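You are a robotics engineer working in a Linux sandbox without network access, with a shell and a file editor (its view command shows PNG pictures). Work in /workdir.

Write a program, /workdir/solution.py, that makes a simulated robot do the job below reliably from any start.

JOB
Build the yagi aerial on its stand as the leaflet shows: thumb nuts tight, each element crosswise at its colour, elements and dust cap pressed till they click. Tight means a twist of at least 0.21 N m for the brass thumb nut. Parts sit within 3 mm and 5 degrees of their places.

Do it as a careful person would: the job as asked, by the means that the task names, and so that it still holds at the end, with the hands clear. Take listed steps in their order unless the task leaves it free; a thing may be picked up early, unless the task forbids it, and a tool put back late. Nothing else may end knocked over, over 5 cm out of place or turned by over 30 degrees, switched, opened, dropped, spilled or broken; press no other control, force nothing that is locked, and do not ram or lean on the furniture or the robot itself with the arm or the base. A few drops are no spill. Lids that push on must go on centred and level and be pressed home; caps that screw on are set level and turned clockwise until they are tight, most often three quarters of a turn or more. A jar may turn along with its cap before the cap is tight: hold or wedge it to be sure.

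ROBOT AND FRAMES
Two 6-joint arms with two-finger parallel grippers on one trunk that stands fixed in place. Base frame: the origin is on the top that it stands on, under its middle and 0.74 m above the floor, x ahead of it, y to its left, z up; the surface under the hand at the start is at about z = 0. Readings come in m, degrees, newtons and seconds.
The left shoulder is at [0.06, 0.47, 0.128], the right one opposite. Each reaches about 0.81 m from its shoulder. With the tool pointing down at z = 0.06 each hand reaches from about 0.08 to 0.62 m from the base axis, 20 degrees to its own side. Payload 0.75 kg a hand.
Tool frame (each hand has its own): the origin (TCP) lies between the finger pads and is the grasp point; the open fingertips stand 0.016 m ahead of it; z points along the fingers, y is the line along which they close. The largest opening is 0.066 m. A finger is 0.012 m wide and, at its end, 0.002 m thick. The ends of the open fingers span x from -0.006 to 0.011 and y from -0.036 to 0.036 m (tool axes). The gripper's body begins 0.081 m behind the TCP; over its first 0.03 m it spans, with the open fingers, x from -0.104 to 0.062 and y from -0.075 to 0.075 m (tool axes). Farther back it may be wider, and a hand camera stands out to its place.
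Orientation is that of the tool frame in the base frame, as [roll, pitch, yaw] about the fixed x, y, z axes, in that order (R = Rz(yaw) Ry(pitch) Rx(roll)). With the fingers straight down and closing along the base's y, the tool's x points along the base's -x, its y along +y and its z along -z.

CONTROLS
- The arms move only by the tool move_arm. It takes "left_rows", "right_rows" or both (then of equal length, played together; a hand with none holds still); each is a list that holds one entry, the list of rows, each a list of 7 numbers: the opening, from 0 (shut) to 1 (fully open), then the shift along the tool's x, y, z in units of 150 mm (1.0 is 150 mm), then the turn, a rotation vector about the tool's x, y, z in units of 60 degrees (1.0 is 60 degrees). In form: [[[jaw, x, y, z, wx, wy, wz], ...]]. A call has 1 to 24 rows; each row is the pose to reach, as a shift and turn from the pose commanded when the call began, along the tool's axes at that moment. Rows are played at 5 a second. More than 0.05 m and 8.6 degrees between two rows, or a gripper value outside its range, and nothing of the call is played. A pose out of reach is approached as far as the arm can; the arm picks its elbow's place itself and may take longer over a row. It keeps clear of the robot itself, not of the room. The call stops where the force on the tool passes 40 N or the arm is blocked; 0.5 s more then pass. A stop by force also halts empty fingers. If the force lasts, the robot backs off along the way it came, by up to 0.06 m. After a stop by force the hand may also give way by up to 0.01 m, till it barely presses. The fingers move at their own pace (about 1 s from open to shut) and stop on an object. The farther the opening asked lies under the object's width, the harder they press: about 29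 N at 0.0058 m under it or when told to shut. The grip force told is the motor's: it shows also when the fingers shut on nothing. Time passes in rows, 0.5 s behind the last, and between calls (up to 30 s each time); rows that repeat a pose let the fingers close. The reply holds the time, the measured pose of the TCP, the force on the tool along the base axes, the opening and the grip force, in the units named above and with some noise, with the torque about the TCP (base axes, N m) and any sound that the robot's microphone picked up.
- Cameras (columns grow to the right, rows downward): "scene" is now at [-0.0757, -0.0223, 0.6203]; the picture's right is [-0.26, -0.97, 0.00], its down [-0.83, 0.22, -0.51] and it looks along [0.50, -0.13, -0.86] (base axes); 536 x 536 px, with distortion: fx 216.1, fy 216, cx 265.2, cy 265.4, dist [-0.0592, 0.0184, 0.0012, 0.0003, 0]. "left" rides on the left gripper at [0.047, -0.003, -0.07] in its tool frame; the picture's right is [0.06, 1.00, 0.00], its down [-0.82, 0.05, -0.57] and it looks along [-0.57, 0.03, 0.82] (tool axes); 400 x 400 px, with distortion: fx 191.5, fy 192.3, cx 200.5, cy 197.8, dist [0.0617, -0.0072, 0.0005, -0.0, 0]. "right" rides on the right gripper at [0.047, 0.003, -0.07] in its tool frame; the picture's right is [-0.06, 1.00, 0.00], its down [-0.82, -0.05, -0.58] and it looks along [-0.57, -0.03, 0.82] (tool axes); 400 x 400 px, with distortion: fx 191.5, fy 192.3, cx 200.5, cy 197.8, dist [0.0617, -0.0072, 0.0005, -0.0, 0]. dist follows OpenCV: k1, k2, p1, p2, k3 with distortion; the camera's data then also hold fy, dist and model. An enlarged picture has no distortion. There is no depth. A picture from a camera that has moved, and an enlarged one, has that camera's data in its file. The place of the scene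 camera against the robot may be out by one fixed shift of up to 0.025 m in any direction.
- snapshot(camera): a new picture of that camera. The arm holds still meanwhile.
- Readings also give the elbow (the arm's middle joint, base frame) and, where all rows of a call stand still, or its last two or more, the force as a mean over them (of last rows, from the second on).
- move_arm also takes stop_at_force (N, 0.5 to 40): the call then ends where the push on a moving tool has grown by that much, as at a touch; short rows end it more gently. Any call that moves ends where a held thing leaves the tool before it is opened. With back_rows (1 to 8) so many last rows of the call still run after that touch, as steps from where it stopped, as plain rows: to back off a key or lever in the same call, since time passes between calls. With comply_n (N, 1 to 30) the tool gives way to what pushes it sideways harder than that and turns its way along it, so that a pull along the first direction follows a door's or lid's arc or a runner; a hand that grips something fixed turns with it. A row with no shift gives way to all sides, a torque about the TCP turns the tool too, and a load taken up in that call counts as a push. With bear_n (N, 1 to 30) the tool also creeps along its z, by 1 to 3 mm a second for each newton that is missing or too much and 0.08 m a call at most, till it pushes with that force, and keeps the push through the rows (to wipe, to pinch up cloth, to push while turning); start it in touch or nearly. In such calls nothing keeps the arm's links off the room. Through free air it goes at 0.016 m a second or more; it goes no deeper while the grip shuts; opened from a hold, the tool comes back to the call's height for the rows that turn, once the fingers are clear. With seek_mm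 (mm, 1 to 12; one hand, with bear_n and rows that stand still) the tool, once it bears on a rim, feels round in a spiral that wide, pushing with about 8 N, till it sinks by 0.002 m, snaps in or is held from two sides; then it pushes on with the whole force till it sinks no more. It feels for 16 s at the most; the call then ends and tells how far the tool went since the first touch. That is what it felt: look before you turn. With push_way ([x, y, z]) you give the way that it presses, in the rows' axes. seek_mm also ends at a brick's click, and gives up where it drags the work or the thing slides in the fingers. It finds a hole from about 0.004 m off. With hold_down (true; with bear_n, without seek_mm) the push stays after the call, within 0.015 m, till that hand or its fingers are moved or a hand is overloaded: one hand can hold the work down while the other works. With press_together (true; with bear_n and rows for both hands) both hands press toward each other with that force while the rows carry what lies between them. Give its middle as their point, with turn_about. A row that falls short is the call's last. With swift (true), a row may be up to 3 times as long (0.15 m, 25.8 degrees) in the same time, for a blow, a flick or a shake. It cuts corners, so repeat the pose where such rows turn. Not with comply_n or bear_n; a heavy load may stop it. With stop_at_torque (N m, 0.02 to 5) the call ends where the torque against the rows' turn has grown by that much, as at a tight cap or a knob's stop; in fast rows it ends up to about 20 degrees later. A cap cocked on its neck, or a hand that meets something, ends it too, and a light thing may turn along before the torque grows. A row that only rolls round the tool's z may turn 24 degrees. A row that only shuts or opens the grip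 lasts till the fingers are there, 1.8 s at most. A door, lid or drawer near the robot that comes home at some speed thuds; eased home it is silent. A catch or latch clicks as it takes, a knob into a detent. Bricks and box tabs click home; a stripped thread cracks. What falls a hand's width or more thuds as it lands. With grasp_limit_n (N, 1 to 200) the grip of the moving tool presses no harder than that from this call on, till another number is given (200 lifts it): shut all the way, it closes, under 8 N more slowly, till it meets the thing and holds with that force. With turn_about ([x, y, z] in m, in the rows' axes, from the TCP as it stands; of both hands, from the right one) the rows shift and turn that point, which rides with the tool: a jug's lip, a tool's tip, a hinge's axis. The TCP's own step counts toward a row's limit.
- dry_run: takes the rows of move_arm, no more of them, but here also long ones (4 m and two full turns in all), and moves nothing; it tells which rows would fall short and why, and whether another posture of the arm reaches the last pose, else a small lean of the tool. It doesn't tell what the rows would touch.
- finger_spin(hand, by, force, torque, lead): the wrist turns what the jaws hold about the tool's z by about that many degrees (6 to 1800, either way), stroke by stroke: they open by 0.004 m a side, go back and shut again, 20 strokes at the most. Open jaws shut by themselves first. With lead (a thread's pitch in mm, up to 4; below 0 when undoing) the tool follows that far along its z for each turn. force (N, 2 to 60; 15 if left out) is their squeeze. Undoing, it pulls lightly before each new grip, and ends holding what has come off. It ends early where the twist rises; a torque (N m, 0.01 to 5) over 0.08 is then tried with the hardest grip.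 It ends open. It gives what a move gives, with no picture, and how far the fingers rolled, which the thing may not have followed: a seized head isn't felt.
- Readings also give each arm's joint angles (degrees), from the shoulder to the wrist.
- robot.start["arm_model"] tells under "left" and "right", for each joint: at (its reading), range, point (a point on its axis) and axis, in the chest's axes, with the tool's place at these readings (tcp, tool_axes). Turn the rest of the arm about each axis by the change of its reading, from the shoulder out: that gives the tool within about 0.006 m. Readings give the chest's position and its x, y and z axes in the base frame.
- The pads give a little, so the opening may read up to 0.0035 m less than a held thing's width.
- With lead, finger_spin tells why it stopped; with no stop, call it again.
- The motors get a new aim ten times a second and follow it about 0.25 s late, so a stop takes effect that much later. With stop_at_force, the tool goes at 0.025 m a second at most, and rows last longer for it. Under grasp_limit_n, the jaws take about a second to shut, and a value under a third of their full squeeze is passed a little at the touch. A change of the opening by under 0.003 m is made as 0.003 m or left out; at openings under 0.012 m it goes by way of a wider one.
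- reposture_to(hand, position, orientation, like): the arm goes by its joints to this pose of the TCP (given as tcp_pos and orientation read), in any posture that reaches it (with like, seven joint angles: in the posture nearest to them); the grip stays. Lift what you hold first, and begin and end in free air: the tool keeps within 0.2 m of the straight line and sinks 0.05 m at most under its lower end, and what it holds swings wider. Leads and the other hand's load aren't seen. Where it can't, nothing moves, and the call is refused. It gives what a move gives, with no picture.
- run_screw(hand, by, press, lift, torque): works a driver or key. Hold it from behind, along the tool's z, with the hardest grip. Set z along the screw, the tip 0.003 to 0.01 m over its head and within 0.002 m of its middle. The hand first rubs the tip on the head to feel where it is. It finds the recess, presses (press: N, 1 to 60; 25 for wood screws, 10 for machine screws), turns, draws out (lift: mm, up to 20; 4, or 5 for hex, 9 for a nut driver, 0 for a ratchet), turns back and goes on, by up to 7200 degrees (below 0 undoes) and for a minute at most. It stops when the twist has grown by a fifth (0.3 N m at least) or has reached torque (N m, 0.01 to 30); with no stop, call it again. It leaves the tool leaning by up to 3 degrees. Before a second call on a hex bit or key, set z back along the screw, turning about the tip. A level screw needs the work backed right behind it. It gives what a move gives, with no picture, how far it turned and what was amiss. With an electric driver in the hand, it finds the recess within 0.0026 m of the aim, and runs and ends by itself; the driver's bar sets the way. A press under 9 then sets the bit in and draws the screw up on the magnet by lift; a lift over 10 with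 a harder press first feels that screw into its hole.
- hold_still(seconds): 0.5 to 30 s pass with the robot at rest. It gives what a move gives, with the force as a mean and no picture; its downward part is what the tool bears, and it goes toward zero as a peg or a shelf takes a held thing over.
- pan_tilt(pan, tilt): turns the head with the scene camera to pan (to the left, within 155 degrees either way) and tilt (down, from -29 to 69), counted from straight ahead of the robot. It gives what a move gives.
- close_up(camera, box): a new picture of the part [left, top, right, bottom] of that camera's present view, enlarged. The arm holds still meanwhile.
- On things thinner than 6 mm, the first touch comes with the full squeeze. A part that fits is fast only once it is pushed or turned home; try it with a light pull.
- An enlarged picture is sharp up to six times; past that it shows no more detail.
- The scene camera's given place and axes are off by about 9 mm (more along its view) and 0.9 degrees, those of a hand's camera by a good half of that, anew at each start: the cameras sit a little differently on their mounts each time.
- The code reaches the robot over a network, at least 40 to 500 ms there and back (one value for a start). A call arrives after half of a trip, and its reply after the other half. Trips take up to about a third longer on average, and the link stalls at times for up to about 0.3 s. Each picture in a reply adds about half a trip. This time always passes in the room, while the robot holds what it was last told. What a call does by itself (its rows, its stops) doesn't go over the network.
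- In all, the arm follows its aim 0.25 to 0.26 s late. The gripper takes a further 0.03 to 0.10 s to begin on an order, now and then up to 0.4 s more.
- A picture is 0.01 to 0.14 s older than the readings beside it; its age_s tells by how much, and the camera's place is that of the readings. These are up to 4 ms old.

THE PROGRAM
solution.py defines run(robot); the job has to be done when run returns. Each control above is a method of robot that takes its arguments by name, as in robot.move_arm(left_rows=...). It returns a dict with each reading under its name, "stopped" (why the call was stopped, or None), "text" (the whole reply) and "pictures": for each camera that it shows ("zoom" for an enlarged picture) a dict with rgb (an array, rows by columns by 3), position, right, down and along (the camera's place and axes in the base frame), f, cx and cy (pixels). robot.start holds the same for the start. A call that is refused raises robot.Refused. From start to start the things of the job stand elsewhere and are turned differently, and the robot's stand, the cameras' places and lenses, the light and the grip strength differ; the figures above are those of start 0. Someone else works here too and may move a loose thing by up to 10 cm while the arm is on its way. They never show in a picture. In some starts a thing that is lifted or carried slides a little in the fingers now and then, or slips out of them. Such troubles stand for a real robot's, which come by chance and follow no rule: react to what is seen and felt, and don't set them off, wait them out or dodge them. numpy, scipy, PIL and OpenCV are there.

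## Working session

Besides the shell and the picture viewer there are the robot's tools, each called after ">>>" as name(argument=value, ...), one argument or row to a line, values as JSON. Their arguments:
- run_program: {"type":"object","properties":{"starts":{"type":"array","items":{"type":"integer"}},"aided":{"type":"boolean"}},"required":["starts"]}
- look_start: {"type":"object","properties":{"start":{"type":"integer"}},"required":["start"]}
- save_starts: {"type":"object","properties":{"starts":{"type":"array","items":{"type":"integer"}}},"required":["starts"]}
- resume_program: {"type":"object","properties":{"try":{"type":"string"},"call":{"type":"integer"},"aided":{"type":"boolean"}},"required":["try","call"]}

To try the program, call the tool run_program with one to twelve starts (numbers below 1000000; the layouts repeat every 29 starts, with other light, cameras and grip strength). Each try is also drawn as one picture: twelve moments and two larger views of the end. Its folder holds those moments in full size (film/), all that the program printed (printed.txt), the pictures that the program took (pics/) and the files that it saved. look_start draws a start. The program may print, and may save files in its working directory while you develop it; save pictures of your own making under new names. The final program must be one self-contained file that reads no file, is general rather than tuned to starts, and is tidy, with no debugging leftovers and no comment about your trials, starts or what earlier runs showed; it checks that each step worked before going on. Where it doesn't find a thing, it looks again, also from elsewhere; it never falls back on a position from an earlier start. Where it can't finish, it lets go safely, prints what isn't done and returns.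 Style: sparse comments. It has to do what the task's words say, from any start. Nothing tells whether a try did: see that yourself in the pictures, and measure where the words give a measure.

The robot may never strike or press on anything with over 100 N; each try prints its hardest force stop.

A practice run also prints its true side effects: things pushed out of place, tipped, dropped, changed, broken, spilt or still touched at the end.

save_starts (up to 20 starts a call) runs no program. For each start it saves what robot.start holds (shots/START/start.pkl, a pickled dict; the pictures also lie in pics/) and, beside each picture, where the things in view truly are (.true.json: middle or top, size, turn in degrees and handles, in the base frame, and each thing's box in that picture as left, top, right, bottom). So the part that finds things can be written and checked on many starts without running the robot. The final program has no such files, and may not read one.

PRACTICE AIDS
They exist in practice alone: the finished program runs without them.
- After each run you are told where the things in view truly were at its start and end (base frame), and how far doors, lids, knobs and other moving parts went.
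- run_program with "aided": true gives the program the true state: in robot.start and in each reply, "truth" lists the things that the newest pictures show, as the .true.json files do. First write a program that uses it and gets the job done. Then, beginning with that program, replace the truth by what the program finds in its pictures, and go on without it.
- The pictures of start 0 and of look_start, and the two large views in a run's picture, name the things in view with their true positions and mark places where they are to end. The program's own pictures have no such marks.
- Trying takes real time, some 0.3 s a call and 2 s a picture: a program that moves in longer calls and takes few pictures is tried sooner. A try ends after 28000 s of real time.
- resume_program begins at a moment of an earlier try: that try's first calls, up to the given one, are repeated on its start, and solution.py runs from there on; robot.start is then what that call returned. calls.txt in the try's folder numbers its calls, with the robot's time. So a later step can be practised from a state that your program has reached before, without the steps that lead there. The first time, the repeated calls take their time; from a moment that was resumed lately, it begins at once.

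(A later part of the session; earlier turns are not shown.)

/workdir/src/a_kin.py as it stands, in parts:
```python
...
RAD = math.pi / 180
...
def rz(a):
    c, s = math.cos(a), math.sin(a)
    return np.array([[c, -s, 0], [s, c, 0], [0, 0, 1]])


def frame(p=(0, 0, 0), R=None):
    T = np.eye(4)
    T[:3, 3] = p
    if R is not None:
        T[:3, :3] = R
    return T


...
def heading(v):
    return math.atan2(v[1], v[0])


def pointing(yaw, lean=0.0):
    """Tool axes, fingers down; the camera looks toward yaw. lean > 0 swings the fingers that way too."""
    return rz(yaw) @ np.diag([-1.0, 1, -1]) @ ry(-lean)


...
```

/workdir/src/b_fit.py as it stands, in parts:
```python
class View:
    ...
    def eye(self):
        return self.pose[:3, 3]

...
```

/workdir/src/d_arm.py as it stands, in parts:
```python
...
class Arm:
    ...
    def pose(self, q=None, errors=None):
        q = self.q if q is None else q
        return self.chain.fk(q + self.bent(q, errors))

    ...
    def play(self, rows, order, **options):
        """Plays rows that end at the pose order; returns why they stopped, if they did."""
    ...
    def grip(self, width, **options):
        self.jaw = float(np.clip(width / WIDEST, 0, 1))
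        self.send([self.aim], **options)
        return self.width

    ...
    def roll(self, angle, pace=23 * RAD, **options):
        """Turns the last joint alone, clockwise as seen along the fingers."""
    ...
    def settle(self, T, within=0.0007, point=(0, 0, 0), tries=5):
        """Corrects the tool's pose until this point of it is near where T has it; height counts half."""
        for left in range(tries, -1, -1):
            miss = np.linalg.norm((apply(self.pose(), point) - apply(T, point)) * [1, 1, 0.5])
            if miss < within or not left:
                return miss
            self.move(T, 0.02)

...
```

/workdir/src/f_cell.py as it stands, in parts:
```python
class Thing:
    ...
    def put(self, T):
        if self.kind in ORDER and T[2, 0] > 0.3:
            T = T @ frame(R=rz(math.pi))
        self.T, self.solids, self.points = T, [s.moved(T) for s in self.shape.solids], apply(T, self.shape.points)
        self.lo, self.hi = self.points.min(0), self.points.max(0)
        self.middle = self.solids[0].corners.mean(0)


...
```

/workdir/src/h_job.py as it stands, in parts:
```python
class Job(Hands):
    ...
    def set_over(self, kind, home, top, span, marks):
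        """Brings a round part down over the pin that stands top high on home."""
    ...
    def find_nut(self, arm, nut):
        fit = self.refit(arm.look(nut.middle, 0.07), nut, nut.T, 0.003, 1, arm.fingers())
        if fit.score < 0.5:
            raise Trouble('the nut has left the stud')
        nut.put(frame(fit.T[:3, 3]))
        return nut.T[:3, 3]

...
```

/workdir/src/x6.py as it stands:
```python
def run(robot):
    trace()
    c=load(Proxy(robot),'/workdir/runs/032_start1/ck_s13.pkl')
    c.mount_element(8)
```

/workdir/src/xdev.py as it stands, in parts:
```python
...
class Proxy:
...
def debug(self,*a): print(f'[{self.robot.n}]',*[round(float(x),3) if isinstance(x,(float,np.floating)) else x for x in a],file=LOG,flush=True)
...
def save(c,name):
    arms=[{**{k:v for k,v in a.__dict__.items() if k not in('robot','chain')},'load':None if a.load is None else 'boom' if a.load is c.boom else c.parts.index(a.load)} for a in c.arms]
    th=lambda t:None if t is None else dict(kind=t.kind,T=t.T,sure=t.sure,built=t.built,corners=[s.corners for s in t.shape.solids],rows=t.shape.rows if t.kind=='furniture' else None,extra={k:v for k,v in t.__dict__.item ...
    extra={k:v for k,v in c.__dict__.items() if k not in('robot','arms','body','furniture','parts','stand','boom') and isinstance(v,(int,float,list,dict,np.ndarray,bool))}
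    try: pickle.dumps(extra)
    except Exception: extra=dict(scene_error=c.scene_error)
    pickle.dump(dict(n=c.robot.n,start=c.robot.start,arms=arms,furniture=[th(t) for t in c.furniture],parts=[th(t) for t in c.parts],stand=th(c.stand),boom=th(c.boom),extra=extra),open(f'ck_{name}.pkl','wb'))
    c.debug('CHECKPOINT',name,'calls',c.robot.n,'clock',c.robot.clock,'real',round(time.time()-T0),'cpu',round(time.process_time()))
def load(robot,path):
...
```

```bash
cd /workdir; ls runs/035_start0 | head -30; grep -hE "roll|height" runs/035_start{3,4,5}/log.txt | grep -v SAY | sed 's/stopped in row//; s/; the commanded pose is now the measured one//; s/the torque grew by the amount asked/TQ/' | cut -c1-150 | grep -E "TQ|left the"
```

```text
calls.txt
ck_fail.pkl
ck_s0.pkl
ck_s1.pkl
ck_s2.pkl
ck_s3.pkl
film
film.png
log.txt
pics
printed.txt
snap_0178_above.png
snap_0189_above.png
solution.py
[275]    roll  8 (left hand): TQ 233.165 [0.06, -0.08, -0.26] [0.1, 1.0, -0.6] [291.26 329.25  79.4 ] 445.6
[283]    roll  3 (left hand): TQ 2.894 [-0.1, 0.0, -0.16] [-2.7, 0.1, 0.2] [290.03 327.4   78.  ] 453.9
[288]    roll  3 (left hand): TQ 3.385 [0.06, -0.05, -0.28] [-0.8, -0.5, 1.0] [291.1  327.49  78.11] 459.1
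[358]    roll  7 (left hand): TQ 230.34 [-0.04, 0.0, -0.23] [-1.5, 3.6, -1.5] [290.68 273.2   76.81] 577.5
[366]    roll  3 (left hand): TQ 3.16 [0.07, 0.23, -0.19] [-1.0, 1.2, 0.3] [288.78 272.5   78.82] 586.0
[374]    roll  3 (left hand): TQ 2.352 [-0.15, -0.09, -0.22] [-0.9, 0.6, 0.1] [290.44 271.97  77.83] 594.1
[251]    roll  8 (left hand): TQ 231.591 [0.22, 0.13, -0.14] [1.9, -2.4, 2.1] [236.66 178.27  80.22] 387.7
[266]    roll  3 (left hand): TQ 5.122 [-0.25, -0.05, -0.23] [0.5, -0.2, -0.2] [238.07 179.34  80.  ] 413.2
[273]    roll  3 (left hand): TQ 6.361 [0.03, 0.14, -0.2] [1.9, -2.8, 2.4] [237.76 179.84  79.9 ] 419.6
[281]    roll  3 (left hand): TQ 9.274 [0.2, 0.14, -0.21] [1.4, -2.6, 2.7] [237.86 178.93  81.4 ] 427.2
[289]    roll  3 (left hand): TQ 10.517 [0.15, 0.12, -0.17] [1.6, -3.3, 2.5] [237.96 178.63  82.09] 435.1
[295]    roll  3 (left hand): TQ 7.299 [0.2, 0.1, -0.23] [1.8, -2.7, 3.4] [237.87 179.24  79.9 ] 440.8
[367]    roll  6 (left hand): TQ 223.325 [-0.03, 0.0, -0.18] [0.9, -1.5, 0.2] [238.28 125.58  79.17] 553.3
[375]    roll  3 (left hand): TQ 5.211 [0.12, 0.07, -0.18] [-0.5, 1.3, 0.1] [235.89 126.28  81.76] 561.5
[383]    roll  6 (left hand): TQ 23.81 [0.23, 0.08, -0.24] [-0.8, -2.2, -0.4] [235.82 123.94  79.92] 570.7
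[261]    roll  10 (left hand): TQ 263.578 [0.03, 0.28, -0.02] [10.0, 8.8, 2.0] [300.32 339.3   78.16] 442.9
[269]    roll  11 (left hand): TQ 52.722 [0.01, -0.12, -0.26] [-0.9, 0.7, -2.5] [289.77 327.77  77.5 ] 454.9
```

```bash
cd /workdir; sed -n 66,135p runs/035_start2/log.txt | grep -v SAY | sed 's/stopped in row//; s/; the commanded pose is now the measured one//; s/the torque grew by the amount asked/TQ/' | cut -c1-170; echo; sed -n 70,90p runs/035_start6/log.txt | cut -c1-200; echo; sed -n 70,92p runs/035_start5/log.txt | cut -c1-200
```

```text
[167] STEP 4 tighten thumb nut 1
[167] fetch nut [361.51 239.18   6.39] cost 0.436
[170] pick nut left score 0.809 shift [ 0.84 -0.18  1.44 -0.    0.51 -0.16] low -2.491
[172] pick nut left score 0.792 shift [-0.07  0.26  0.83  0.33  0.27 -0.02] low -1.88
[179]    at [ 0.52 -0.34  0.72 -0.05 -0.02 -0.02] [1.1, -0.8, 3.1]
[180]    width 28.9 30.0
[182]    hold nut 0.718 [-0.18  0.78 -0.83 -0.23  0.19 -0.  ] loose 0.737 [ 0.35 -1.3   1.29]
[185]    hold nut 0.818 [ 0.19 -0.02 -0.23  0.21  0.1  -0.  ] loose 0.82 [ 0.32 -0.33  0.37]
[186]    site 0.646 [-0.22 -0.11 -0.95  0.02 -0.17 -0.05]
[192]    hold nut 0.828 [-1.76  0.01 -0.39  0.17  0.12 -0.  ] loose 0.827 [-1.71 -0.43  0.23]
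[192]    set [-1.12  0.51  7.07 -0.17 -0.05 -0.2 ] [-1.5, 0.0, 7.9]
[193]    roll None 322.46 [0.0, 0.24, 0.05] [-0.6, -1.6, 7.2] [282.38 129.15  84.01] 315.2
[195]    height [-1.25 -0.28  6.74]
[203]    roll None 328.962 [0.2, 0.05, -0.01] [1.4, -2.8, 7.1] [282.17 129.25  83.44] 328.7
[205]    height [-0.99 -0.39  5.94]
[211]    roll None 328.344 [0.24, 0.04, 0.05] [-1.9, 6.5, -0.2] [283.27 128.65  83.82] 341.5
[213]    height [-1.3  -0.29  4.7 ]
[218]    roll None 327.723 [0.01, 0.07, 0.08] [8.1, -11.1, -3.1] [282.33 129.33  82.25] 354.1
[220]    height [-1.32 -0.18  3.24]
[226]    roll None 328.461 [0.09, 0.12, 0.01] [5.2, -9.3, -2.8] [281.73 130.13  80.79] 367.1
[228]    height [-1.02 -0.42  2.47]
[235]    roll None 328.484 [0.0, 0.18, 0.07] [7.7, -10.2, -4.7] [281.47 129.94  80.89] 383.6
[237]    height [-0.99 -0.29  1.05]
[244]    roll  10 (left hand): the held thing left the tool 271.711 [-0.08, -0.11, -0.1] [0.3, 0.4, -0.8] [299.51 138.09  82.56] 400.5
[246]    height [-1.51 -1.22  0.11]
[252]    roll None 140.227 [-0.01, -0.1, 0.0] [-0.5, 0.7, -0.8] [297.35 152.13  82.77] 414.5
[254]    height [-2.23 -1.15 -0.35]
[260]    roll None 177.054 [0.19, 0.08, 0.03] [1.0, -2.1, 1.1] [286.2  160.72  87.09] 427.8
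[262]    height [-1.92 -1.   -0.32]
[268]    roll None 182.46 [0.07, 0.08, 0.05] [2.3, -1.7, 1.2] [284.04 160.94  89.08] 441.1
[270]    height [-1.7  -0.81 -0.29]
[276]    roll  5 (left hand): TQ 31.064 [0.06, 0.23, -0.31] [3.0, -5.2, -3.7] [280.9  124.68  78.42] 452.9
[278]    height [-0.88  0.65  0.12]
[284]    roll  3 (left hand): TQ 6.086 [-0.06, -0.1, -0.2] [0.9, 0.1, 0.1] [281.8  130.82  78.17] 460.9
[286]    height [-1.25  0.25  0.07]
[292]    roll  7 (left hand): TQ 27.588 [-0.11, 0.0, -0.18] [0.9, -0.4, -0.6] [281.76 128.07  78.34] 470.4
[294]    height [-1.17  0.24  0.3 ]
[297]    roll  7 (left hand): TQ 29.063 [0.01, 0.05, -0.13] [2.1, -1.0, 0.2] [281.65 127.77  78.21] 476.8
[299]    height [-1.09  0.46  0.25]
[302]    roll  7 (left hand): TQ 30.707 [0.13, 0.12, -0.2] [2.2, -3.2, -0.1] [281.61 126.75  78.37] 482.9
[304]    height [-0.96  0.63  0.26]
[308]    roll  6 (left hand): TQ 30.953 [0.12, 0.15, -0.18] [1.4, -1.0, -0.2] [282.07 127.68  80.35] 490.4
[310]    height [-0.97  0.68  0.04]
[315] TROUBLE the thumb nut does not get tight
[315] fetch nut [281.78 130.37  69.47] cost 0.162
[318] pick nut left score 0.743 shift [ 0.37  0.19 -0.77 -0.77  0.26  0.28] low 58.377
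[320] pick nut left score 0.726 shift [-0.33 -0.54  0.34 -0.56  0.62  0.2 ] low 58.43
[324]    at [ 0.08  0.92 -0.41  0.03  0.17  0.04] [6.2, -10.5, -1.3]
[325]    width 28.9 30.0
[327]    hold nut 0.257 [ 0.84  1.7   0.23  0.12 -0.01  0.  ] loose 0.366 [-0.45  0.13 -8.85]
[327] TROUBLE the nut part has slipped
[328] fetch nut [357.82 313.06   5.89] cost 0.181

[181] STEP 4 tighten thumb nut 1
[181] fetch nut [406.79 434.     7.24] cost 0.117
[183] pick nut left score 0.817 shift [-0.78  0.31  1.27 -0.07 -0.26  0.01] low -1.82
[185] pick nut left score 0.794 shift [ 0.12 -0.37  0.45 -0.36  0.22 -0.06] low -1.591
[194]    at [ 0.43 -1.19 -0.04 -0.04  0.01  0.04] [3.0, -2.2, -6.3]
[195]    width 28.9 30.0
[197]    hold nut 0.772 [-0.66 -0.58 -0.9   0.13  0.13  0.  ] loose 0.78 [-0.28 -1.24  0.83]
[199]    hold nut 0.831 [ 0.14 -0.07 -0.13 -0.02 -0.03  0.  ] loose 0.833 [ 0.35 -0.32  0.35]
[200]    site 0.514 [ 0.89 -1.94  1.12 -0.02  0.2  -0.06]
[206]    hold nut 0.413 [ 2.5  -0.11 -2.64  0.08 -0.55  0.  ] loose 0.852 [ -3.65   0.48 -15.94]
[206]    set [-1.02  1.7   7.52 13.52  7.59 -0.01] [-1.9, -1.7, 11.5]
[207]    roll None 320.668 [0.35, 0.23, 0.01] [0.3, 0.3, 6.0] [288.81 326.34  84.01] 338.9
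[209] TROUBLE the nut has left the stud
[209] fetch nut [286.82 327.03  74.25] cost 0.424
[212] pick nut left score 0.437 shift [ 3.19 -1.03  3.04 -0.75  0.61 -0.13] low 64.88
[213] TROUBLE the nut part is not where it was
[223] fetch nut [389.63 496.59   7.44] cost 0.171
[225] pick nut left score 0.815 shift [-0.79  0.05  0.82 -0.06 -0.35  0.09] low -2.051
[227] pick nut left score 0.809 shift [-0.04  0.03  0.94  0.36 -0.18  0.05] low -1.327
[229]    at [-0.17  0.05  0.93  0.17  0.2   0.09] [0.7, -1.0, 4.1]
[230]    width 28.5 30.0

[160] STEP 4 tighten thumb nut 1
[162] fetch nut [525.81 404.79   6.29] cost 0.052
[164] pick nut left score 0.827 shift [ 0.02  0.37 -0.27 -0.29  0.2   0.04] low -4.36
[166] pick nut left score 0.822 shift [ 0.12 -0.49  0.83 -0.72 -0.23  0.03] low -3.914
[174]    at [ 0.59  0.35 -0.44  0.02 -0.04  0.08] [-7.1, 0.4, 1.7]
[175]    width 29.0 30.0
[177]    hold nut 0.779 [-0.25 -0.89 -1.12  0.15  0.25 -0.  ] loose 0.793 [ 0.3  -1.64  1.33]
   SAY 178 stopped in row 5 (left hand): the held thing left the tool; the commanded pose is now the measured one
[178] TROUBLE stopped in row 5 (left hand): the held thing left the tool; the commanded pose is now the measured one
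[179] fetch nut [583.4  387.98   4.88] cost 9
[179] restage nut left width 0.03 open 0.044 from [583.4  387.98   4.88] to [380. 320.   0.]
[182] pick nut left score 0.906 shift [-1.01 -0.97  0.3   0.04 -0.12  0.  ] low -5.092
[184] pick nut left score 0.894 shift [-0.18  0.38  0.4  -0.01  0.03 -0.  ] low -4.605
[189]    at [ 0.17 -0.08 -0.41 -0.11 -0.07  0.22] [-11.0, 1.3, 0.8]
[190]    width 28.3 30.0
[192]    hold nut 0.639 [-0.31 -0.88 -0.97  0.14  0.01  0.04] loose 0.64 [-0.14 -1.08  0.46]
   SAY 193 stopped in row 5 (left hand): the held thing left the tool; the commanded pose is now the measured one
[193] TROUBLE stopped in row 5 (left hand): the held thing left the tool; the commanded pose is now the measured one
[197] fetch nut [472.   359.48   6.82] cost 0.378
[199] pick nut left score 0.802 shift [ 1.71  0.66 -0.79 -0.26  0.99  0.1 ] low -4.272
[201] pick nut left score 0.781 shift [-0.18 -0.34  0.5  -0.5   0.49 -0.12] low -4.067
[204]    at [-0.2   0.04 -0.3   0.08 -0.11 -0.01] [0.4, -1.3, 4.3]
[205]    width 28.7 30.0
```

```bash
cd /workdir; cat res.sh build.sh; cat src/c_parts.py | sed -n 60,156p; cat src/e_see.py | sed -n 1,30p; sed -n '/^def blobs/,$p' src/e_see.py
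```

```text
#!/bin/bash
# res.sh RUN CKPT FIRST [LAST]: build a program that resumes from a checkpoint
cd /workdir; echo "def run(robot):
    go(load(Proxy(robot),'/workdir/runs/$1/ck_$2.pkl'),$3,${4:-99})" > src/x6.py; ./build.sh x6; grep "CHECKPOINT $2 " runs/$1/log.txt
#!/bin/bash
cd /workdir; cat src/[a-m]_*.py src/xdev.py src/$1.py > solution.py; python3 -m py_compile solution.py
    s.solids.append(Solid(s.solids.pop().corners * [1, 1, high / (high - bevel)]))
    return s


def boom_shape(end=17.0, hole=4.2, deep=1.4, bore=4.4, sunk=1.2, mark=10.0, inner=6.0, skirt=12.0, first=100.0, second=55.0):
    """Origin on the top face at the outer stud hole, x toward the far end."""
    s = Shape(5 * MM)
    s.box(mm(-end, -11, -20), mm(490 - end, 11, 0), 0.5 * MM)
    s.solids = [block(mm(-end, -11, -20), mm(490 - end, 11, -1.6))]
    for x in (0, second):
        s.ring(mm(x, 0, -sunk), EZ, -bore * MM, count=20, dark=True)
    for k in range(13):
        c = mm(first + 30 * k, 0, 0)
        for j in range(4):
            n, u = rz(j * math.pi / 2)[:, :2].T
            a, b = (c + ((n + e * u) * hole - EZ * deep) * MM for e in (-1, 1))
            s.edge(a, b, unit(EZ - n), -n, count=4, dark=-n)
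        w = 0.3 if ORDER[k] == 'white' else 1.0
        for side in (-1, 1):
            s.edge(c + mm(-mark, side * inner, 0), c + mm(mark, side * inner, 0), EZ, EZ, count=4, weight=w / 2)
            for e in (-mark, mark):
                s.edge(c + mm(e, side * inner, 0), c + mm(e, side * 11, 0), EZ, EZ, count=2, weight=w)
                s.edge(c + mm(e, side * 11, 0), c + mm(e, side * 11, -skirt), side * EY, side * EY, count=3, weight=w)
    return s


@functools.lru_cache(None)
def socket_shape(slot):
    """The boom's top round one socket, in fine detail."""
    s = Shape(0.8 * MM)
    s.solids = [block(mm(-17, -11, -20), mm(473, 11, -1.9))]
    for k in range(max(slot - 1, 0), min(slot + 3, 13)):
        c, w = SOCKETS[k] * EX, 0.4 if ORDER[k] == 'white' else 1.0
        for j in range(4):
            n, u = rz(j * math.pi / 2)[:, :2].T
            s.edge(*(c + (n + e * u) * 5.6 * MM for e in (-1, 1)), EZ, EZ, count=10, dark=-n)
            s.edge(*(c + ((n + e * u) * 4.2 - EZ * 1.4) * MM for e in (-1, 1)), unit(EZ - n), unit(EZ - n), count=8, dark=-n)
        for side in (-1, 1):
            s.edge(c + mm(-10.1, side * 6.15, 0), c + mm(10.1, side * 6.15, 0), EZ, EZ, count=10, weight=w / 2)
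            for e in (-10.1, 10.1):
                s.edge(c + mm(e, side * 6.15, 0), c + mm(e, side * 10.3, 0), EZ, EZ, count=5, weight=w)
    return s


def stand_shape(wide=34.5, near=-26.3, far=483.0, thick=8.2, b0=-18.4, b1=75.8, bw=17.6, r0=379.2, r1=408.3, stud=72.3, sr=3.5,
                bolt1=108.4, bolt2=453.8, bolty=24.15, second=55.0):
    """Origin on the bench under the outer stud, x toward the rest block."""
    s = Shape(5 * MM)
    s.box(mm(near, -wide, 0), mm(far, wide, thick), MM)
    s.box(mm(b0, -bw, thick), mm(b1, bw, 40), MM)
    s.box(mm(r0, -bw, thick), mm(r1, bw, 40), MM)
    s.step = 2.5 * MM
    for x in (0, second):
        s.rod(mm(x, 0, 40), mm(x, 0, stud), sr * MM, count=12, weight=1.5)
    for x in (bolt1, bolt2):
        for y in (-bolty, bolty):
            s.ring(mm(x, y, 12), EZ, 4.6 * MM, count=12)
            s.solids.append(block(mm(x - 4.5, y - 4.5, thick), mm(x + 4.5, y + 4.5, 11.5)))
    return s


def box_shape(length, width, height):
    s = Shape(5 * MM)
    s.box([-length / 2, -width / 2, 0], [length / 2, width / 2, height], MM)
    return s


def finger_shape(width):
    """Outline of the fingertips as the hand's camera sees it."""
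    s = Shape(1.0 * MM)
    for side in (-1, 1):
        def at(x, y, z):
            return (mm(x, y, z) + EY * width / 2) * [1, side, 1]
        near, far, outer = at(8.2, 0.3, 16), at(-1.8, 0.3, 16), at(8.2, 2.3, 16)
        s.edge(near, far, -side * EY, -side * EY, count=10, dark=side * EY)
        s.edge(far, far + 0.35 * (at(-25.6, 6.9, -54) - far), -side * EY, -side * EY, count=20, dark=side * EY)
        s.edge(outer, outer + 0.35 * (at(20.2, 25.9, -40) - outer), EX, EX, count=20, dark=-side * EY)
    return s


def finger_solids(width):
    """The two fingers at this opening, in the tool frame."""
    hull = mm([8.2, 0, 16], [-1.8, 0, 16], [8.2, 2.3, 16], [-1.8, 2.3, 16], [20, 4, -40], [20, 27, -40],
              [-27, 6, -56], [-21, 33, -56], [24, 4, -56], [24, 33, -56])
    return [Solid((hull + EY * width / 2) * [1, side, 1]) for side in (-1, 1)]


def joined(*placed):
    s = Shape(0)
    for shape, T in placed:
        t = np.array(shape.rows)
        t[:, :3] = apply(T, t[:, :3])
        for k in (3, 6, 9, 12):
            t[:, k:k + 3] = t[:, k:k + 3] @ T[:3, :3].T
        s.rows += t.tolist()
        s.solids += [x.moved(T) for x in shape.solids]
    return s


SHAPES = dict(black=element_shape(66), white=dipole_shape(), red=element_shape(54), yellow=element_shape(51),
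              blue=element_shape(48), nut=nut_shape(), cap=cap_shape(), boom=boom_shape(), stand=stand_shape())
COLOUR = dict(nut='yellow', cap='orange')
PAINT = dict(COLOUR, white='dipole')
STOCK = dict(black=1, white=1, red=3, yellow=4, blue=4, nut=2, cap=1)
BENCH = (0.0, 0.66, 0.75)


def lying(p, yaw):
    """An element on its flat side, the head toward yaw, the middle of its body at p."""
    return frame(p, rz(yaw) @ ry(math.pi / 2)) @ frame(mm(0, 0, -10))


class Plan:
    """Masks of several views, laid on one level and seen from above."""

    def __init__(self, views, names, level, centre, size, step, hidden=()):
        self.centre, self.step, self.half, self.level = np.array(centre), step, round(size / step / 2), level
        n = (np.arange(2 * self.half + 1) - self.half) * step
        P = np.dstack([*np.meshgrid(centre[0] + n, centre[1] + n), np.full((len(n),) * 2, level)])
        self.layers = np.zeros(P.shape[:2] + (len(names),), np.float32)
        free = (P[..., 0] > BENCH[0]) & (P[..., 0] < BENCH[1] + 0.1) & (abs(P[..., 1]) < BENCH[2])
        for view in views:
            uv = view.project(P)
            fresh = free & view.inside(uv)
            masks = np.dstack([view.paint[name] for name in names]) * ~view.shadow(hidden, 2)[..., None]
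            self.layers[fresh] = view.sample(uv, masks).reshape(self.layers.shape)[fresh]
            free &= ~fresh
def blobs(view, hidden):
    """Patches of the parts' colours that are about a part's size, as (colour, place)."""
    found, free = [], ~view.shadow(hidden, 2)
    for colour, least in (('white', 200), ('red', 70), ('yellow', 110), ('blue', 70), ('orange', 70)):
        mask = (view.paint[colour] * free).astype(np.uint8)
        thin = view.pixels(0.009 if colour == 'white' else 0.004, view.on_level((view.w / 2, view.h / 2), 0))
        mask = cv2.morphologyEx(mask, cv2.MORPH_OPEN, np.ones((int(np.clip(thin, 2, 25)),) * 2))
        count, labels, stats, centres = cv2.connectedComponentsWithStats(mask)
        for k in range(1, count):
            p = view.on_level(centres[k], 0.01)
            unit_area = view.pixels(MM, p) ** 2 / max(unit(p - view.eye) @ view.pose[:3, 2], 0.3)
            area = stats[k, 4] / unit_area
            if view.ray(centres[k])[2] < -0.2 and BENCH[0] < p[0] < BENCH[1] and abs(p[1]) < BENCH[2] and least < area < 2600:
                spots = np.argwhere(labels == k)[:, ::-1].astype(np.float32)
                pieces = 2 if area > (1300 if colour == 'yellow' else 900) else 1
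                split = cv2.kmeans(spots, pieces, None, (cv2.TERM_CRITERIA_MAX_ITER, 10, 0), 2, cv2.KMEANS_PP_CENTERS)[2]
                found += [(colour, view.on_level(uv, 0.01)) for uv in split]
    return found


def dark_spots(views, centre, size, hidden):
    """Places that look like a dark body between two bright rods."""
    plan = Plan(views, ['black', 'wire'], 0.008, centre, size, 0.0015, hidden)

    def score(band):
        body = band(0, -6, 6, -6, 6)
        rods = [np.minimum(band(1, -2, 2, a, a + 18) * 2.5, 1) for a in (13, -31)]
        return body * (1.2 + 0.5 * (rods[0] + rods[1]) + 0.5 * np.minimum(*rods)) - band(0, -27, 27, -27, 27)
    return [T[:3, 3] for value, T in plan.sweep(score, np.arange(0, 180, 10), 4) if value > 0.8]


def painted(view, kind, T, covers=()):
    """The share of a part's body that shows its colour."""
    P = apply(T, SHAPES[kind].solids[0].corners)
    P = np.vstack([P.mean(0) + (P - P.mean(0)) * k for k in (0.5, 0.75)])
    for solid in covers:
        P = P[~solid.hides(view.eye, P, 0.001)]
    uv = view.project(P)
    uv = uv[view.inside(uv)]
    return float(view.sample(uv, view.paint[COLOUR.get(kind, kind)]).mean()) if len(uv) else 0.0


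def rods_show(view, T, covers):
    """How much of the black element's rod stands out brightly, on its better side."""
    shares = []
    for side in (-1, 1):
        P = apply(T, [mm(0, side * y, 4.8) for y in np.arange(13, 31, 1.5)])
        uv = view.project(P)
        normal = unit(uv[-1] - uv[0])[::-1] * [1, -1] * max(view.pixels(0.003, P[0]), 2.5)
        middle = np.max([view.sample(uv + k * normal).min(1) for k in (-0.3, 0, 0.3)], 0)
        beside = np.maximum(*(view.sample(uv + k * normal).min(1) for k in (-1.2, 1.2)))
        hidden = np.any([solid.hides(view.eye, P) for solid in covers] + [~view.inside(uv)], 0)
        shares.append(np.mean((middle > beside * 1.15 + 6) & ~hidden))
    return max(shares)


def recognise(view, colour, place, covers, floor, slack=0.005):
    """The kind and the pose of the part that shows as a patch at place; floor(p) is the height of the ground there."""
    results = []
    uv, reach = view.project(place), view.pixels(slack, place)
    scale = view.pixels(MM, place)
    reaches = tuple(int(np.clip(k * scale, low, 14)) for k, low in ((3.5, 4), (2, 3), (1.2, 3)))
    for kind in [kind for kind in STOCK if COLOUR.get(kind, kind) == colour]:
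        shape, paint = SHAPES[kind], view.paint[PAINT.get(kind, kind)]
        if kind in COLOUR:
            p = view.on_level(uv, floor(place) + 0.009) - 0.009 * EZ
            fit = best_fit(view, shape, [frame(p)], reach, doubt((0.01, 0.01, 0.003), 2), covers, 1, reaches, paint)
        else:
            p = view.on_level(uv, floor(place) + (0.008 if kind == 'white' else 0.006))
            prior = doubt((0.01, 0.01, 0.004), (9, 9, 20))
            guesses = [lying(p, a) @ frame(mm(0, 0, 2)) for a in np.arange(24) * 15 * RAD]
            fit = best_fit(view, shape, guesses, reach, prior, covers, 4, reaches, paint)
            if fit.score < 0.62 and scale > 1.5:
                middle = frame(mm(0, 0, 10))
                guesses = [fit.T @ middle @ frame(R=rx(turn) @ rot(np.array([0, a, b]) * RAD)) @ inv(middle)
                           for turn in (0, math.pi) for a in (-22, 0, 22) for b in (-22, 0, 22)]
                fit = max(fit, best_fit(view, shape, guesses, reach, prior, covers, 4, reaches, paint), key=lambda f: f.score)
        fit.score *= 0.5 + 0.5 * min(1, painted(view, kind, fit.T, covers) / 0.7)
        if kind == 'black':
            fit.score *= min(1, 0.4 + rods_show(view, fit.T, covers))
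        fit.shown = fit.count / max(1, len(shape.seen(apply(inv(fit.T), view.eye))[0]))
        results.append((kind, fit))
    return max(results, key=lambda r: r[1].score)
```

```bash
cd /workdir; sed -n 1,58p src/c_parts.py; cat > src/x7.py <<'E'
def run(robot):
    self=load(Proxy(robot),'/workdir/runs/035_start0/ck_s3.pkl')
    arm, seat = self.set_over('nut', self.seat() @ frame([0, 0, 0]), 0.0123, 0.16, [self.stand, self.boom])
    nut=arm.load
    side, limit, centre = arm.chain.side, 165 * RAD, None
    def regrip(back):
        nonlocal centre
        if arm.load:
            nut.put(arm.pose() @ arm.hold); arm.load = None
        arm.grip(0.044)
        seen = self.find_nut(arm, nut)
        self.debug('   height', (seen - seat[:3, 3]) * 1e3)
        if centre is None:
            arm.roll(-math.pi)
            centre = (seen + self.find_nut(arm, nut)) / 2
        arm.roll(max(-limit - arm.q[5] * side, -back))
        arm.settle(frame([*centre[:2], seen[2] + 0.0195], pointing(heading(-arm.pose()[:3, 0]))), 0.0007, tries=3)
        arm.grip(0)
        return seen[2]-seat[2,3]
    for stroke in range(16):
        before = arm.q[5]
        stop = arm.roll(limit - before * side, 23*RAD, stop_at_torque=0.15)
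        self.debug('   roll', stop, abs(arm.q[5]-before) / RAD, arm.reply[arm.hand + '_torque'], arm.reply[arm.hand + '_wrist_force'], arm.pose()[:3, 3] * 1e3, arm.reply['clock'], 'ff',arm.reply['left_finger_force'])
        h=regrip(9)
        if stop or h<0.0016: break
    save(self,'near')
    for k in range(60):
        before=arm.q[5]
        stop = arm.roll(limit - before * side, 11*RAD, stop_at_torque=0.12)
        self.debug('   roll', stop, abs(arm.q[5]-before) / RAD, arm.reply[arm.hand + '_torque'], arm.reply[arm.hand + '_wrist_force'], arm.pose()[:3, 3] * 1e3)
        regrip(math.pi/2 if stop else 9)
        if stop: break
    save(self,'seated')
    for rep in range(3):
        q0,a0=arm.q[5],arm.aim[5]
        self.debug('start',arm.reply['left_torque'],(arm.aim[5]-arm.q[5])/RAD)
        for k in range(12):
            arm.aim = arm.aim + np.eye(6)[5] * 2*RAD * side
            arm.play([[0,0,0,0,0,0,2/60]]*3, arm.order @ frame(R=rz(2*RAD)))
            self.debug('   step', (arm.aim[5]-a0)/RAD, (arm.q[5]-q0)/RAD, arm.reply['left_torque'], arm.reply['left_wrist_force'], arm.pose()[:3, 3] * 1e3, arm.width*1e3, arm.reply['left_finger_force'])
        regrip(math.pi/2)
    r=self.robot.finger_spin(hand='left',by=60,torque=0.3,lead=1.25,force=60)
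    print(r['text'])
E
./build.sh x7
```

```text
MM = 0.001
STUDS = (0.0, 0.055)
SOCKETS = 0.1 + 0.03 * np.arange(13)
ORDER = ['black', 'white'] + ['red'] * 3 + ['yellow'] * 4 + ['blue'] * 4
SEAT = 0.06
PEG = 0.012


def mm(*values):
    return np.array(values, float) * MM


def pegged(thick, wide, high, round_=0.6, peg=12.0):
    """A body on a square peg. Origin under the body, z toward the head, y along the rod."""
    s = Shape(1.3 * MM)
    s.box(mm(-thick / 2, -wide / 2, 0), mm(thick / 2, wide / 2, high), round_ * MM)
    s.box(mm(-4, -4, 1.1 - peg), mm(4, 4, 0), top=False, bottom=False)
    for k in range(4):
        n, u = rz(k * math.pi / 2)[:, :2].T
        slope, neck, tip = unit(n - EZ), mm(0, 0, 1.1 - peg), mm(0, 0, -peg)
        s.edge((n - u) * 4 * MM + neck, (n + u) * 4 * MM + neck, n, slope, count=4)
        s.edge((n - u) * 2.9 * MM + tip, (n + u) * 2.9 * MM + tip, -EZ, slope, count=4)
    return s


def element_shape(span, wide=18, high=21, level=5, peg=12, r=1.5):
    s = pegged(12, wide, high, 1.4, peg)
    for side in (-1, 1):
        s.rod(mm(0, side * wide / 2, level), mm(0, side * span / 2, level), r * MM, (False, True), count=16, weight=0.6)
    return s


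def dipole_shape():
    s = pegged(16, 24, 21, 1.4)
    s.rod(mm(0, 0, 21), mm(0, 0, 30), 4.9 * MM, (False, True), count=16)
    for side in (-1, 1):
        arc = [mm(0, side * (24.6 + 4.5 * math.sin(a)), 9.2 + 4.5 * math.cos(a)) for a in np.linspace(0, math.pi, 5)]
        wire = [mm(0, side * 12, 13.7), *arc, mm(0, side * 12, 4.7)]
        for a, b in zip(wire, wire[1:]):
            s.rod(a, b, MM, (False, False), weight=0.7)
    return s


def nut_shape(r=15.0, high=15.0, hole=4.35, low=5.4, knurl=15.0, collar=9.0):
    """Origin in the middle of the underside."""
    s = Shape(1.5 * MM)
    s.rod(mm(0, 0, low), mm(0, 0, high), r * MM, (False, True), count=56)
    s.ring(mm(0, 0, low), -EZ, knurl * MM, count=56, weight=0.3)
    s.ring(mm(0, 0, high), EZ, -hole * MM, count=24, dark=True)
    s.rod(mm(0, 0, 0), mm(0, 0, low), collar * MM, (True, False), count=24, weight=0.3)
    return s


def cap_shape(r=8.0, high=14.0, bevel=0.8):
    s = Shape(1.0 * MM)
    s.rod(mm(0, 0, 0), mm(0, 0, high - bevel), r * MM, count=40)
```

>>> resume_program(
  try="035_start0",
  call=195,
  aided=true,
)

```text
start 0: the program ran to its end; ended at 541 s after 133 calls; force stops 0; side effects: none; picture: runs/036_start0/film.png
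truly, at the start (base frame, m): aerial boom middle [0.385, -0.097, 0.01], turned -89.0 degrees; brass thumb nut middle [0.474, 0.193, 0.008], turned -93.0 degrees; brass thumb nut middle [0.426, 0.203, 0.008], turned -92.0 degrees; black reflector middle [0.484, 0.067, 0.006], turned -162.0 degrees; white dipole middle [0.238, 0.036, 0.01], turned -174.0 degrees; red director middle [0.205, 0.267, 0.006], turned -16.0 degrees; red director middle [0.181, 0.387, 0.006], turned 6.0 degrees; red director middle [0.465, -0.242, 0.006], turned -119.0 degrees; yellow director middle [0.315, -0.092, 0.014], turned 40.0 degrees; yellow director middle [0.444, -0.411, 0.006], turned 19.0 degrees; yellow director middle [0.302, -0.364, 0.01], turned -81.0 degrees; blue director middle [0.412, 0.263, 0.006], turned -18.0 degrees; blue director middle [0.387, -0.618, 0.006], turned -147.0 degrees; blue director middle [0.212, -0.305, 0.006], turned -22.0 degrees; blue director middle [0.187, -0.386, 0.006], turned -155.0 degrees; orange dust cap middle [0.502, 0.264, 0.007], turned -65.0 degrees
truly, at the end (base frame, m): aerial boom middle [0.29, -0.1, 0.05], turned -90.0 degrees; brass thumb nut middle [0.474, 0.193, 0.008], turned -93.0 degrees; brass thumb nut middle [0.29, 0.128, 0.068], turned -85.0 degrees; black reflector middle [0.484, 0.067, 0.006], turned -162.0 degrees; white dipole middle [0.238, 0.036, 0.01], turned -174.0 degrees; red director middle [0.205, 0.267, 0.006], turned -16.0 degrees; red director middle [0.181, 0.387, 0.006], turned 6.0 degrees; red director middle [0.465, -0.242, 0.006], turned -119.0 degrees; yellow director middle [0.187, -0.121, 0.006], turned -60.0 degrees; yellow director middle [0.444, -0.411, 0.006], turned 19.0 degrees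; yellow director middle [0.384, -0.473, 0.006], turned 150.0 degrees; yellow director middle [0.133, -0.635, 0.006], turned -114.0 degrees; blue director middle [0.412, 0.263, 0.006], turned -18.0 degrees; blue director middle [0.387, -0.618, 0.006], turned -147.0 degrees; blue director middle [0.212, -0.305, 0.006], turned -22.0 degrees; blue director middle [0.187, -0.386, 0.006], turned -155.0 degrees
clock: 541.3
left_tcp_pos: [0.2911, 0.1298, 0.0769]
left_orientation: [-180.0, 0.9, -96.8]
left_wrist_force: [0.3, -0.1, -0.4]
left_mean force: [0.05, -0.02, -0.47]
left_torque: [-0.02, -0.11, -0.06]
left_gripper_width: 0.0656
left_finger_force: 0.0
left_joint angles: [56.1, 16.1, 0.0, 98.2, -0.6, 66.5, 139.5]
left_elbow: [0.1381, 0.3541, 0.3999]
right_tcp_pos: [0.1402, -0.7141, 0.3093]
right_orientation: [-180.0, 2.5, 107.9]
right_wrist_force: [0.3, 1.1, -0.2]
right_mean force: [0.1, 0.01, 0.01]
right_torque: [0.0, 0.01, 0.0]
right_gripper_width: 0.0397
right_finger_force: 0.1
right_joint angles: [-71.8, -19.0, 0.0, 94.1, 0.0, 102.5, 0.2]
right_elbow: [0.0469, -0.4301, 0.431]
chest position: [-0.0002, 0.0, 0.1281]
chest axes: [[1.0, 0.0, 0.0], [0.0, 1.0, 0.0], [0.0, 0.0, 1.0]]
head pan, tilt: [0.1, 56.0]
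fingers rolled: 23.0
strokes: 2
stopped: the twist at the wrist rose to the torque asked for
```

```bash
cd /workdir; sed 's/stopped in row//; s/; the commanded pose is now the measured one//; s/the torque grew by the amount asked/TQ/' runs/036_start0/log.txt | cut -c1-150 | tail -n +12; sed -n '/^def /p;/^class/p' src/b_fit.py
```

```text
[218]    height [-0.8   0.24  6.73]
[226]    roll None 328.356 [0.33, 0.05, -0.01] [0.8, -2.2, 6.6] [289.28 124.08  83.6 ] 372.4 ff 29.2
[228]    height [-0.6  -0.03  5.8 ]
[234]    roll None 328.151 [-0.2, -0.24, 0.02] [-2.1, 0.3, -8.9] [289.01 124.58  84.24] 386.6 ff 28.9
[236]    height [-0.62 -0.58  4.89]
[242]    roll None 328.467 [0.21, 0.02, 0.05] [6.3, -10.0, -4.3] [288.9  124.28  82.41] 400.9 ff 28.6
[244]    height [-0.61 -0.46  3.41]
[250]    roll None 328.298 [-0.19, -0.26, 0.0] [-0.7, 3.4, -8.1] [289.58 123.37  84.43] 414.7 ff 29.5
[252]    height [-0.86 -0.17  2.32]
[258]    roll None 328.336 [0.09, 0.13, 0.06] [6.0, -7.1, -2.9] [287.9  124.98  81.11] 428.5 ff 29.4
[260]    height [-0.68 -0.23  1.44]
[265] CHECKPOINT near calls 265 clock 438.5 real 336 cpu 2
   SAY 267  5 (left hand): TQ
[267]    roll  5 (left hand): TQ 197.742 [0.14, 0.05, -0.23] [1.0, -0.1, 0.3] [288.82 125.73  79.92]
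[269]    height [ 0.5  -1.53  0.34]
[274] CHECKPOINT seated calls 274 clock 453.0 real 353 cpu 2
[274] start [0.0, -0.26, -0.02] -1.318
[275]    step -2.0 -0.981 [0.04, -0.12, 0.2] [-4.5, 7.5, 0.1] [292.18 124.23  83.33] 28.5 28.7
[276]    step -4.0 -2.845 [0.26, 0.19, 0.27] [-0.9, 1.6, 5.6] [292.49 124.12  83.34] 28.8 29.1
[277]    step -6.0 -4.814 [0.28, 0.31, 0.31] [-0.1, 0.2, 8.8] [293.   123.71  83.25] 28.8 29.4
[278]    step -8.0 -6.56 [-0.01, 0.18, 0.39] [-1.9, 5.2, 1.7] [293.3  123.61  83.25] 28.8 28.3
[279]    step -10.0 -8.855 [-0.16, -0.18, 0.26] [-4.5, 7.4, 0.0] [293.2  123.41  83.26] 28.8 29.2
[280]    step -12.0 -11.34 [0.08, -0.02, 0.24] [-2.3, 4.8, 0.8] [293.2  123.3   83.26] 29.1 28.7
[281]    step -14.0 -13.373 [0.06, -0.03, 0.22] [-3.3, 4.3, 0.5] [292.91 123.4   83.26] 29.1 29.0
[282]    step -16.0 -15.459 [0.03, -0.04, 0.17] [-2.9, 4.9, 0.1] [292.91 123.3   83.26] 29.1 28.9
[283]    step -18.0 -17.305 [0.1, -0.05, 0.18] [-2.7, 4.9, 0.4] [293.2  123.    83.26] 29.1 28.4
[284]    step -20.0 -19.284 [0.05, -0.05, 0.15] [-3.4, 4.5, 0.6] [293.1  122.9   83.26] 28.8 29.4
[285]    step -22.0 -21.513 [0.15, -0.07, 0.1] [-1.6, 4.4, -0.2] [293.1  122.6   83.16] 28.8 29.5
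[286]    step -24.0 -23.57 [0.07, 0.03, 0.09] [-2.9, 4.4, 0.7] [293.11 122.39  83.17] 28.8 29.0
[288]    height [ 1.   -0.15  0.39]
[292] start [-0.2, -0.01, 0.02] -1.48
[293]    step -2.0 -1.421 [0.07, -0.03, 0.18] [-2.0, -0.8, 1.7] [288.42 124.14  78.8 ] 28.5 29.0
[294]    step -4.0 -3.096 [-0.29, -0.23, 0.25] [-3.6, 5.2, 0.0] [288.63 124.44  78.8 ] 28.5 29.1
[295]    step -6.0 -5.297 [0.22, 0.07, 0.33] [1.1, -3.5, 2.2] [288.74 124.53  78.81] 28.5 28.6
[296]    step -8.0 -6.641 [-0.18, -0.03, 0.37] [-2.5, 1.4, -0.1] [288.84 124.93  78.9 ] 28.5 29.3
[297]    step -10.0 -9.367 [0.1, -0.14, 0.29] [-1.7, -1.4, 0.8] [289.16 125.12  78.91] 28.5 28.8
[298]    step -12.0 -10.781 [-0.32, -0.16, 0.35] [-3.1, 2.9, -0.2] [289.25 125.32  78.9 ] 28.5 29.6
[299]    step -14.0 -13.567 [0.18, 0.04, 0.22] [0.0, -3.4, 2.2] [289.25 125.32  78.9 ] 28.8 29.6
[300]    step -16.0 -15.234 [0.2, 0.21, 0.23] [3.2, -6.3, 6.1] [289.26 125.31  78.81] 28.8 29.4
[301]    step -18.0 -17.947 [0.18, 0.01, 0.16] [-0.2, -0.8, -0.8] [289.67 125.31  78.6 ] 28.5 28.9
[302]    step -20.0 -19.934 [0.03, -0.17, 0.13] [-1.0, 0.1, 0.3] [289.77 125.3   78.6 ] 28.5 29.4
[303]    step -22.0 -21.785 [-0.29, -0.17, 0.17] [-5.0, 4.7, 0.1] [289.57 125.1   78.61] 28.5 28.6
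[304]    step -24.0 -23.228 [0.25, 0.3, 0.24] [1.8, -3.2, 5.2] [289.36 124.9   78.61] 28.5 28.9
[306]    height [0.4 0.4 0.4]
[311] start [-0.28, 0.09, -0.06] -1.108
[312]    step -2.0 -0.468 [-0.03, 0.08, 0.35] [-1.8, 1.5, 3.2] [288.79 124.08  78.88] 28.5 29.0
[313]    step -4.0 -2.725 [-0.14, -0.32, 0.36] [-2.8, 3.7, 0.4] [288.79 124.08  78.78] 28.5 28.8
[314]    step -6.0 -4.808 [0.12, 0.07, 0.35] [1.1, 0.2, 4.0] [288.89 124.08  78.78] 28.5 29.1
[315]    step -8.0 -6.77 [0.05, 0.03, 0.31] [-2.1, 1.6, 3.8] [288.79 124.07  78.68] 28.5 29.1
[316]    step -10.0 -8.638 [0.15, 0.14, 0.27] [0.2, -1.6, 5.1] [288.79 123.97  78.68] 28.8 29.0
[317]    step -12.0 -10.789 [0.13, 0.17, 0.26] [-0.4, -1.2, 5.7] [288.69 124.07  78.58] 28.8 29.9
[318]    step -14.0 -13.546 [-0.05, -0.37, 0.16] [-1.8, 0.8, 0.2] [288.8  124.07  78.58] 28.5 29.4
[319]    step -16.0 -15.125 [-0.04, 0.01, 0.19] [-1.4, 1.7, 3.6] [288.8  124.07  78.48] 28.5 29.1
[320]    step -18.0 -17.377 [0.01, 0.09, 0.23] [-1.4, 2.3, 3.2] [288.7  123.97  78.48] 28.5 28.6
[321]    step -20.0 -18.759 [0.01, 0.12, 0.21] [1.0, 0.5, 4.5] [288.7  123.96  78.48] 28.5 28.8
[322]    step -22.0 -20.457 [0.06, 0.11, 0.31] [1.8, -0.2, 5.3] [288.69 123.96  78.37] 28.5 28.6
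[323]    step -24.0 -22.628 [0.13, 0.2, 0.39] [0.5, -1.4, 5.3] [288.9  123.86  78.48] 28.5 28.4
[325]    height [-0.38  0.78  0.25]
   SAY 328 fingers rolled: 23.0
   SAY 328 strokes: 2
   SAY 328 stopped: the twist at the wrist rose to the torque asked for
class View:
def camera_pose(pic):
class Solid:
def block(lo, hi):
def across(axis):
class Shape:
class Trace:
class Fit:
def doubt(shift, turn, R=None):
def about(info, origin, point):
def fit_shape(views, shape, T, prior, covers=(), reaches=(12, 7, 4), paint=None, anchor=None):
def slide(view, shape, T, reach, covers=(), stride=2):
def best_fit(view, shape, guesses, reach, prior, covers=(), keep=3, reaches=(10, 6, 4), paint=None):
def prism(centre, radius, low, high, sides=12):
```

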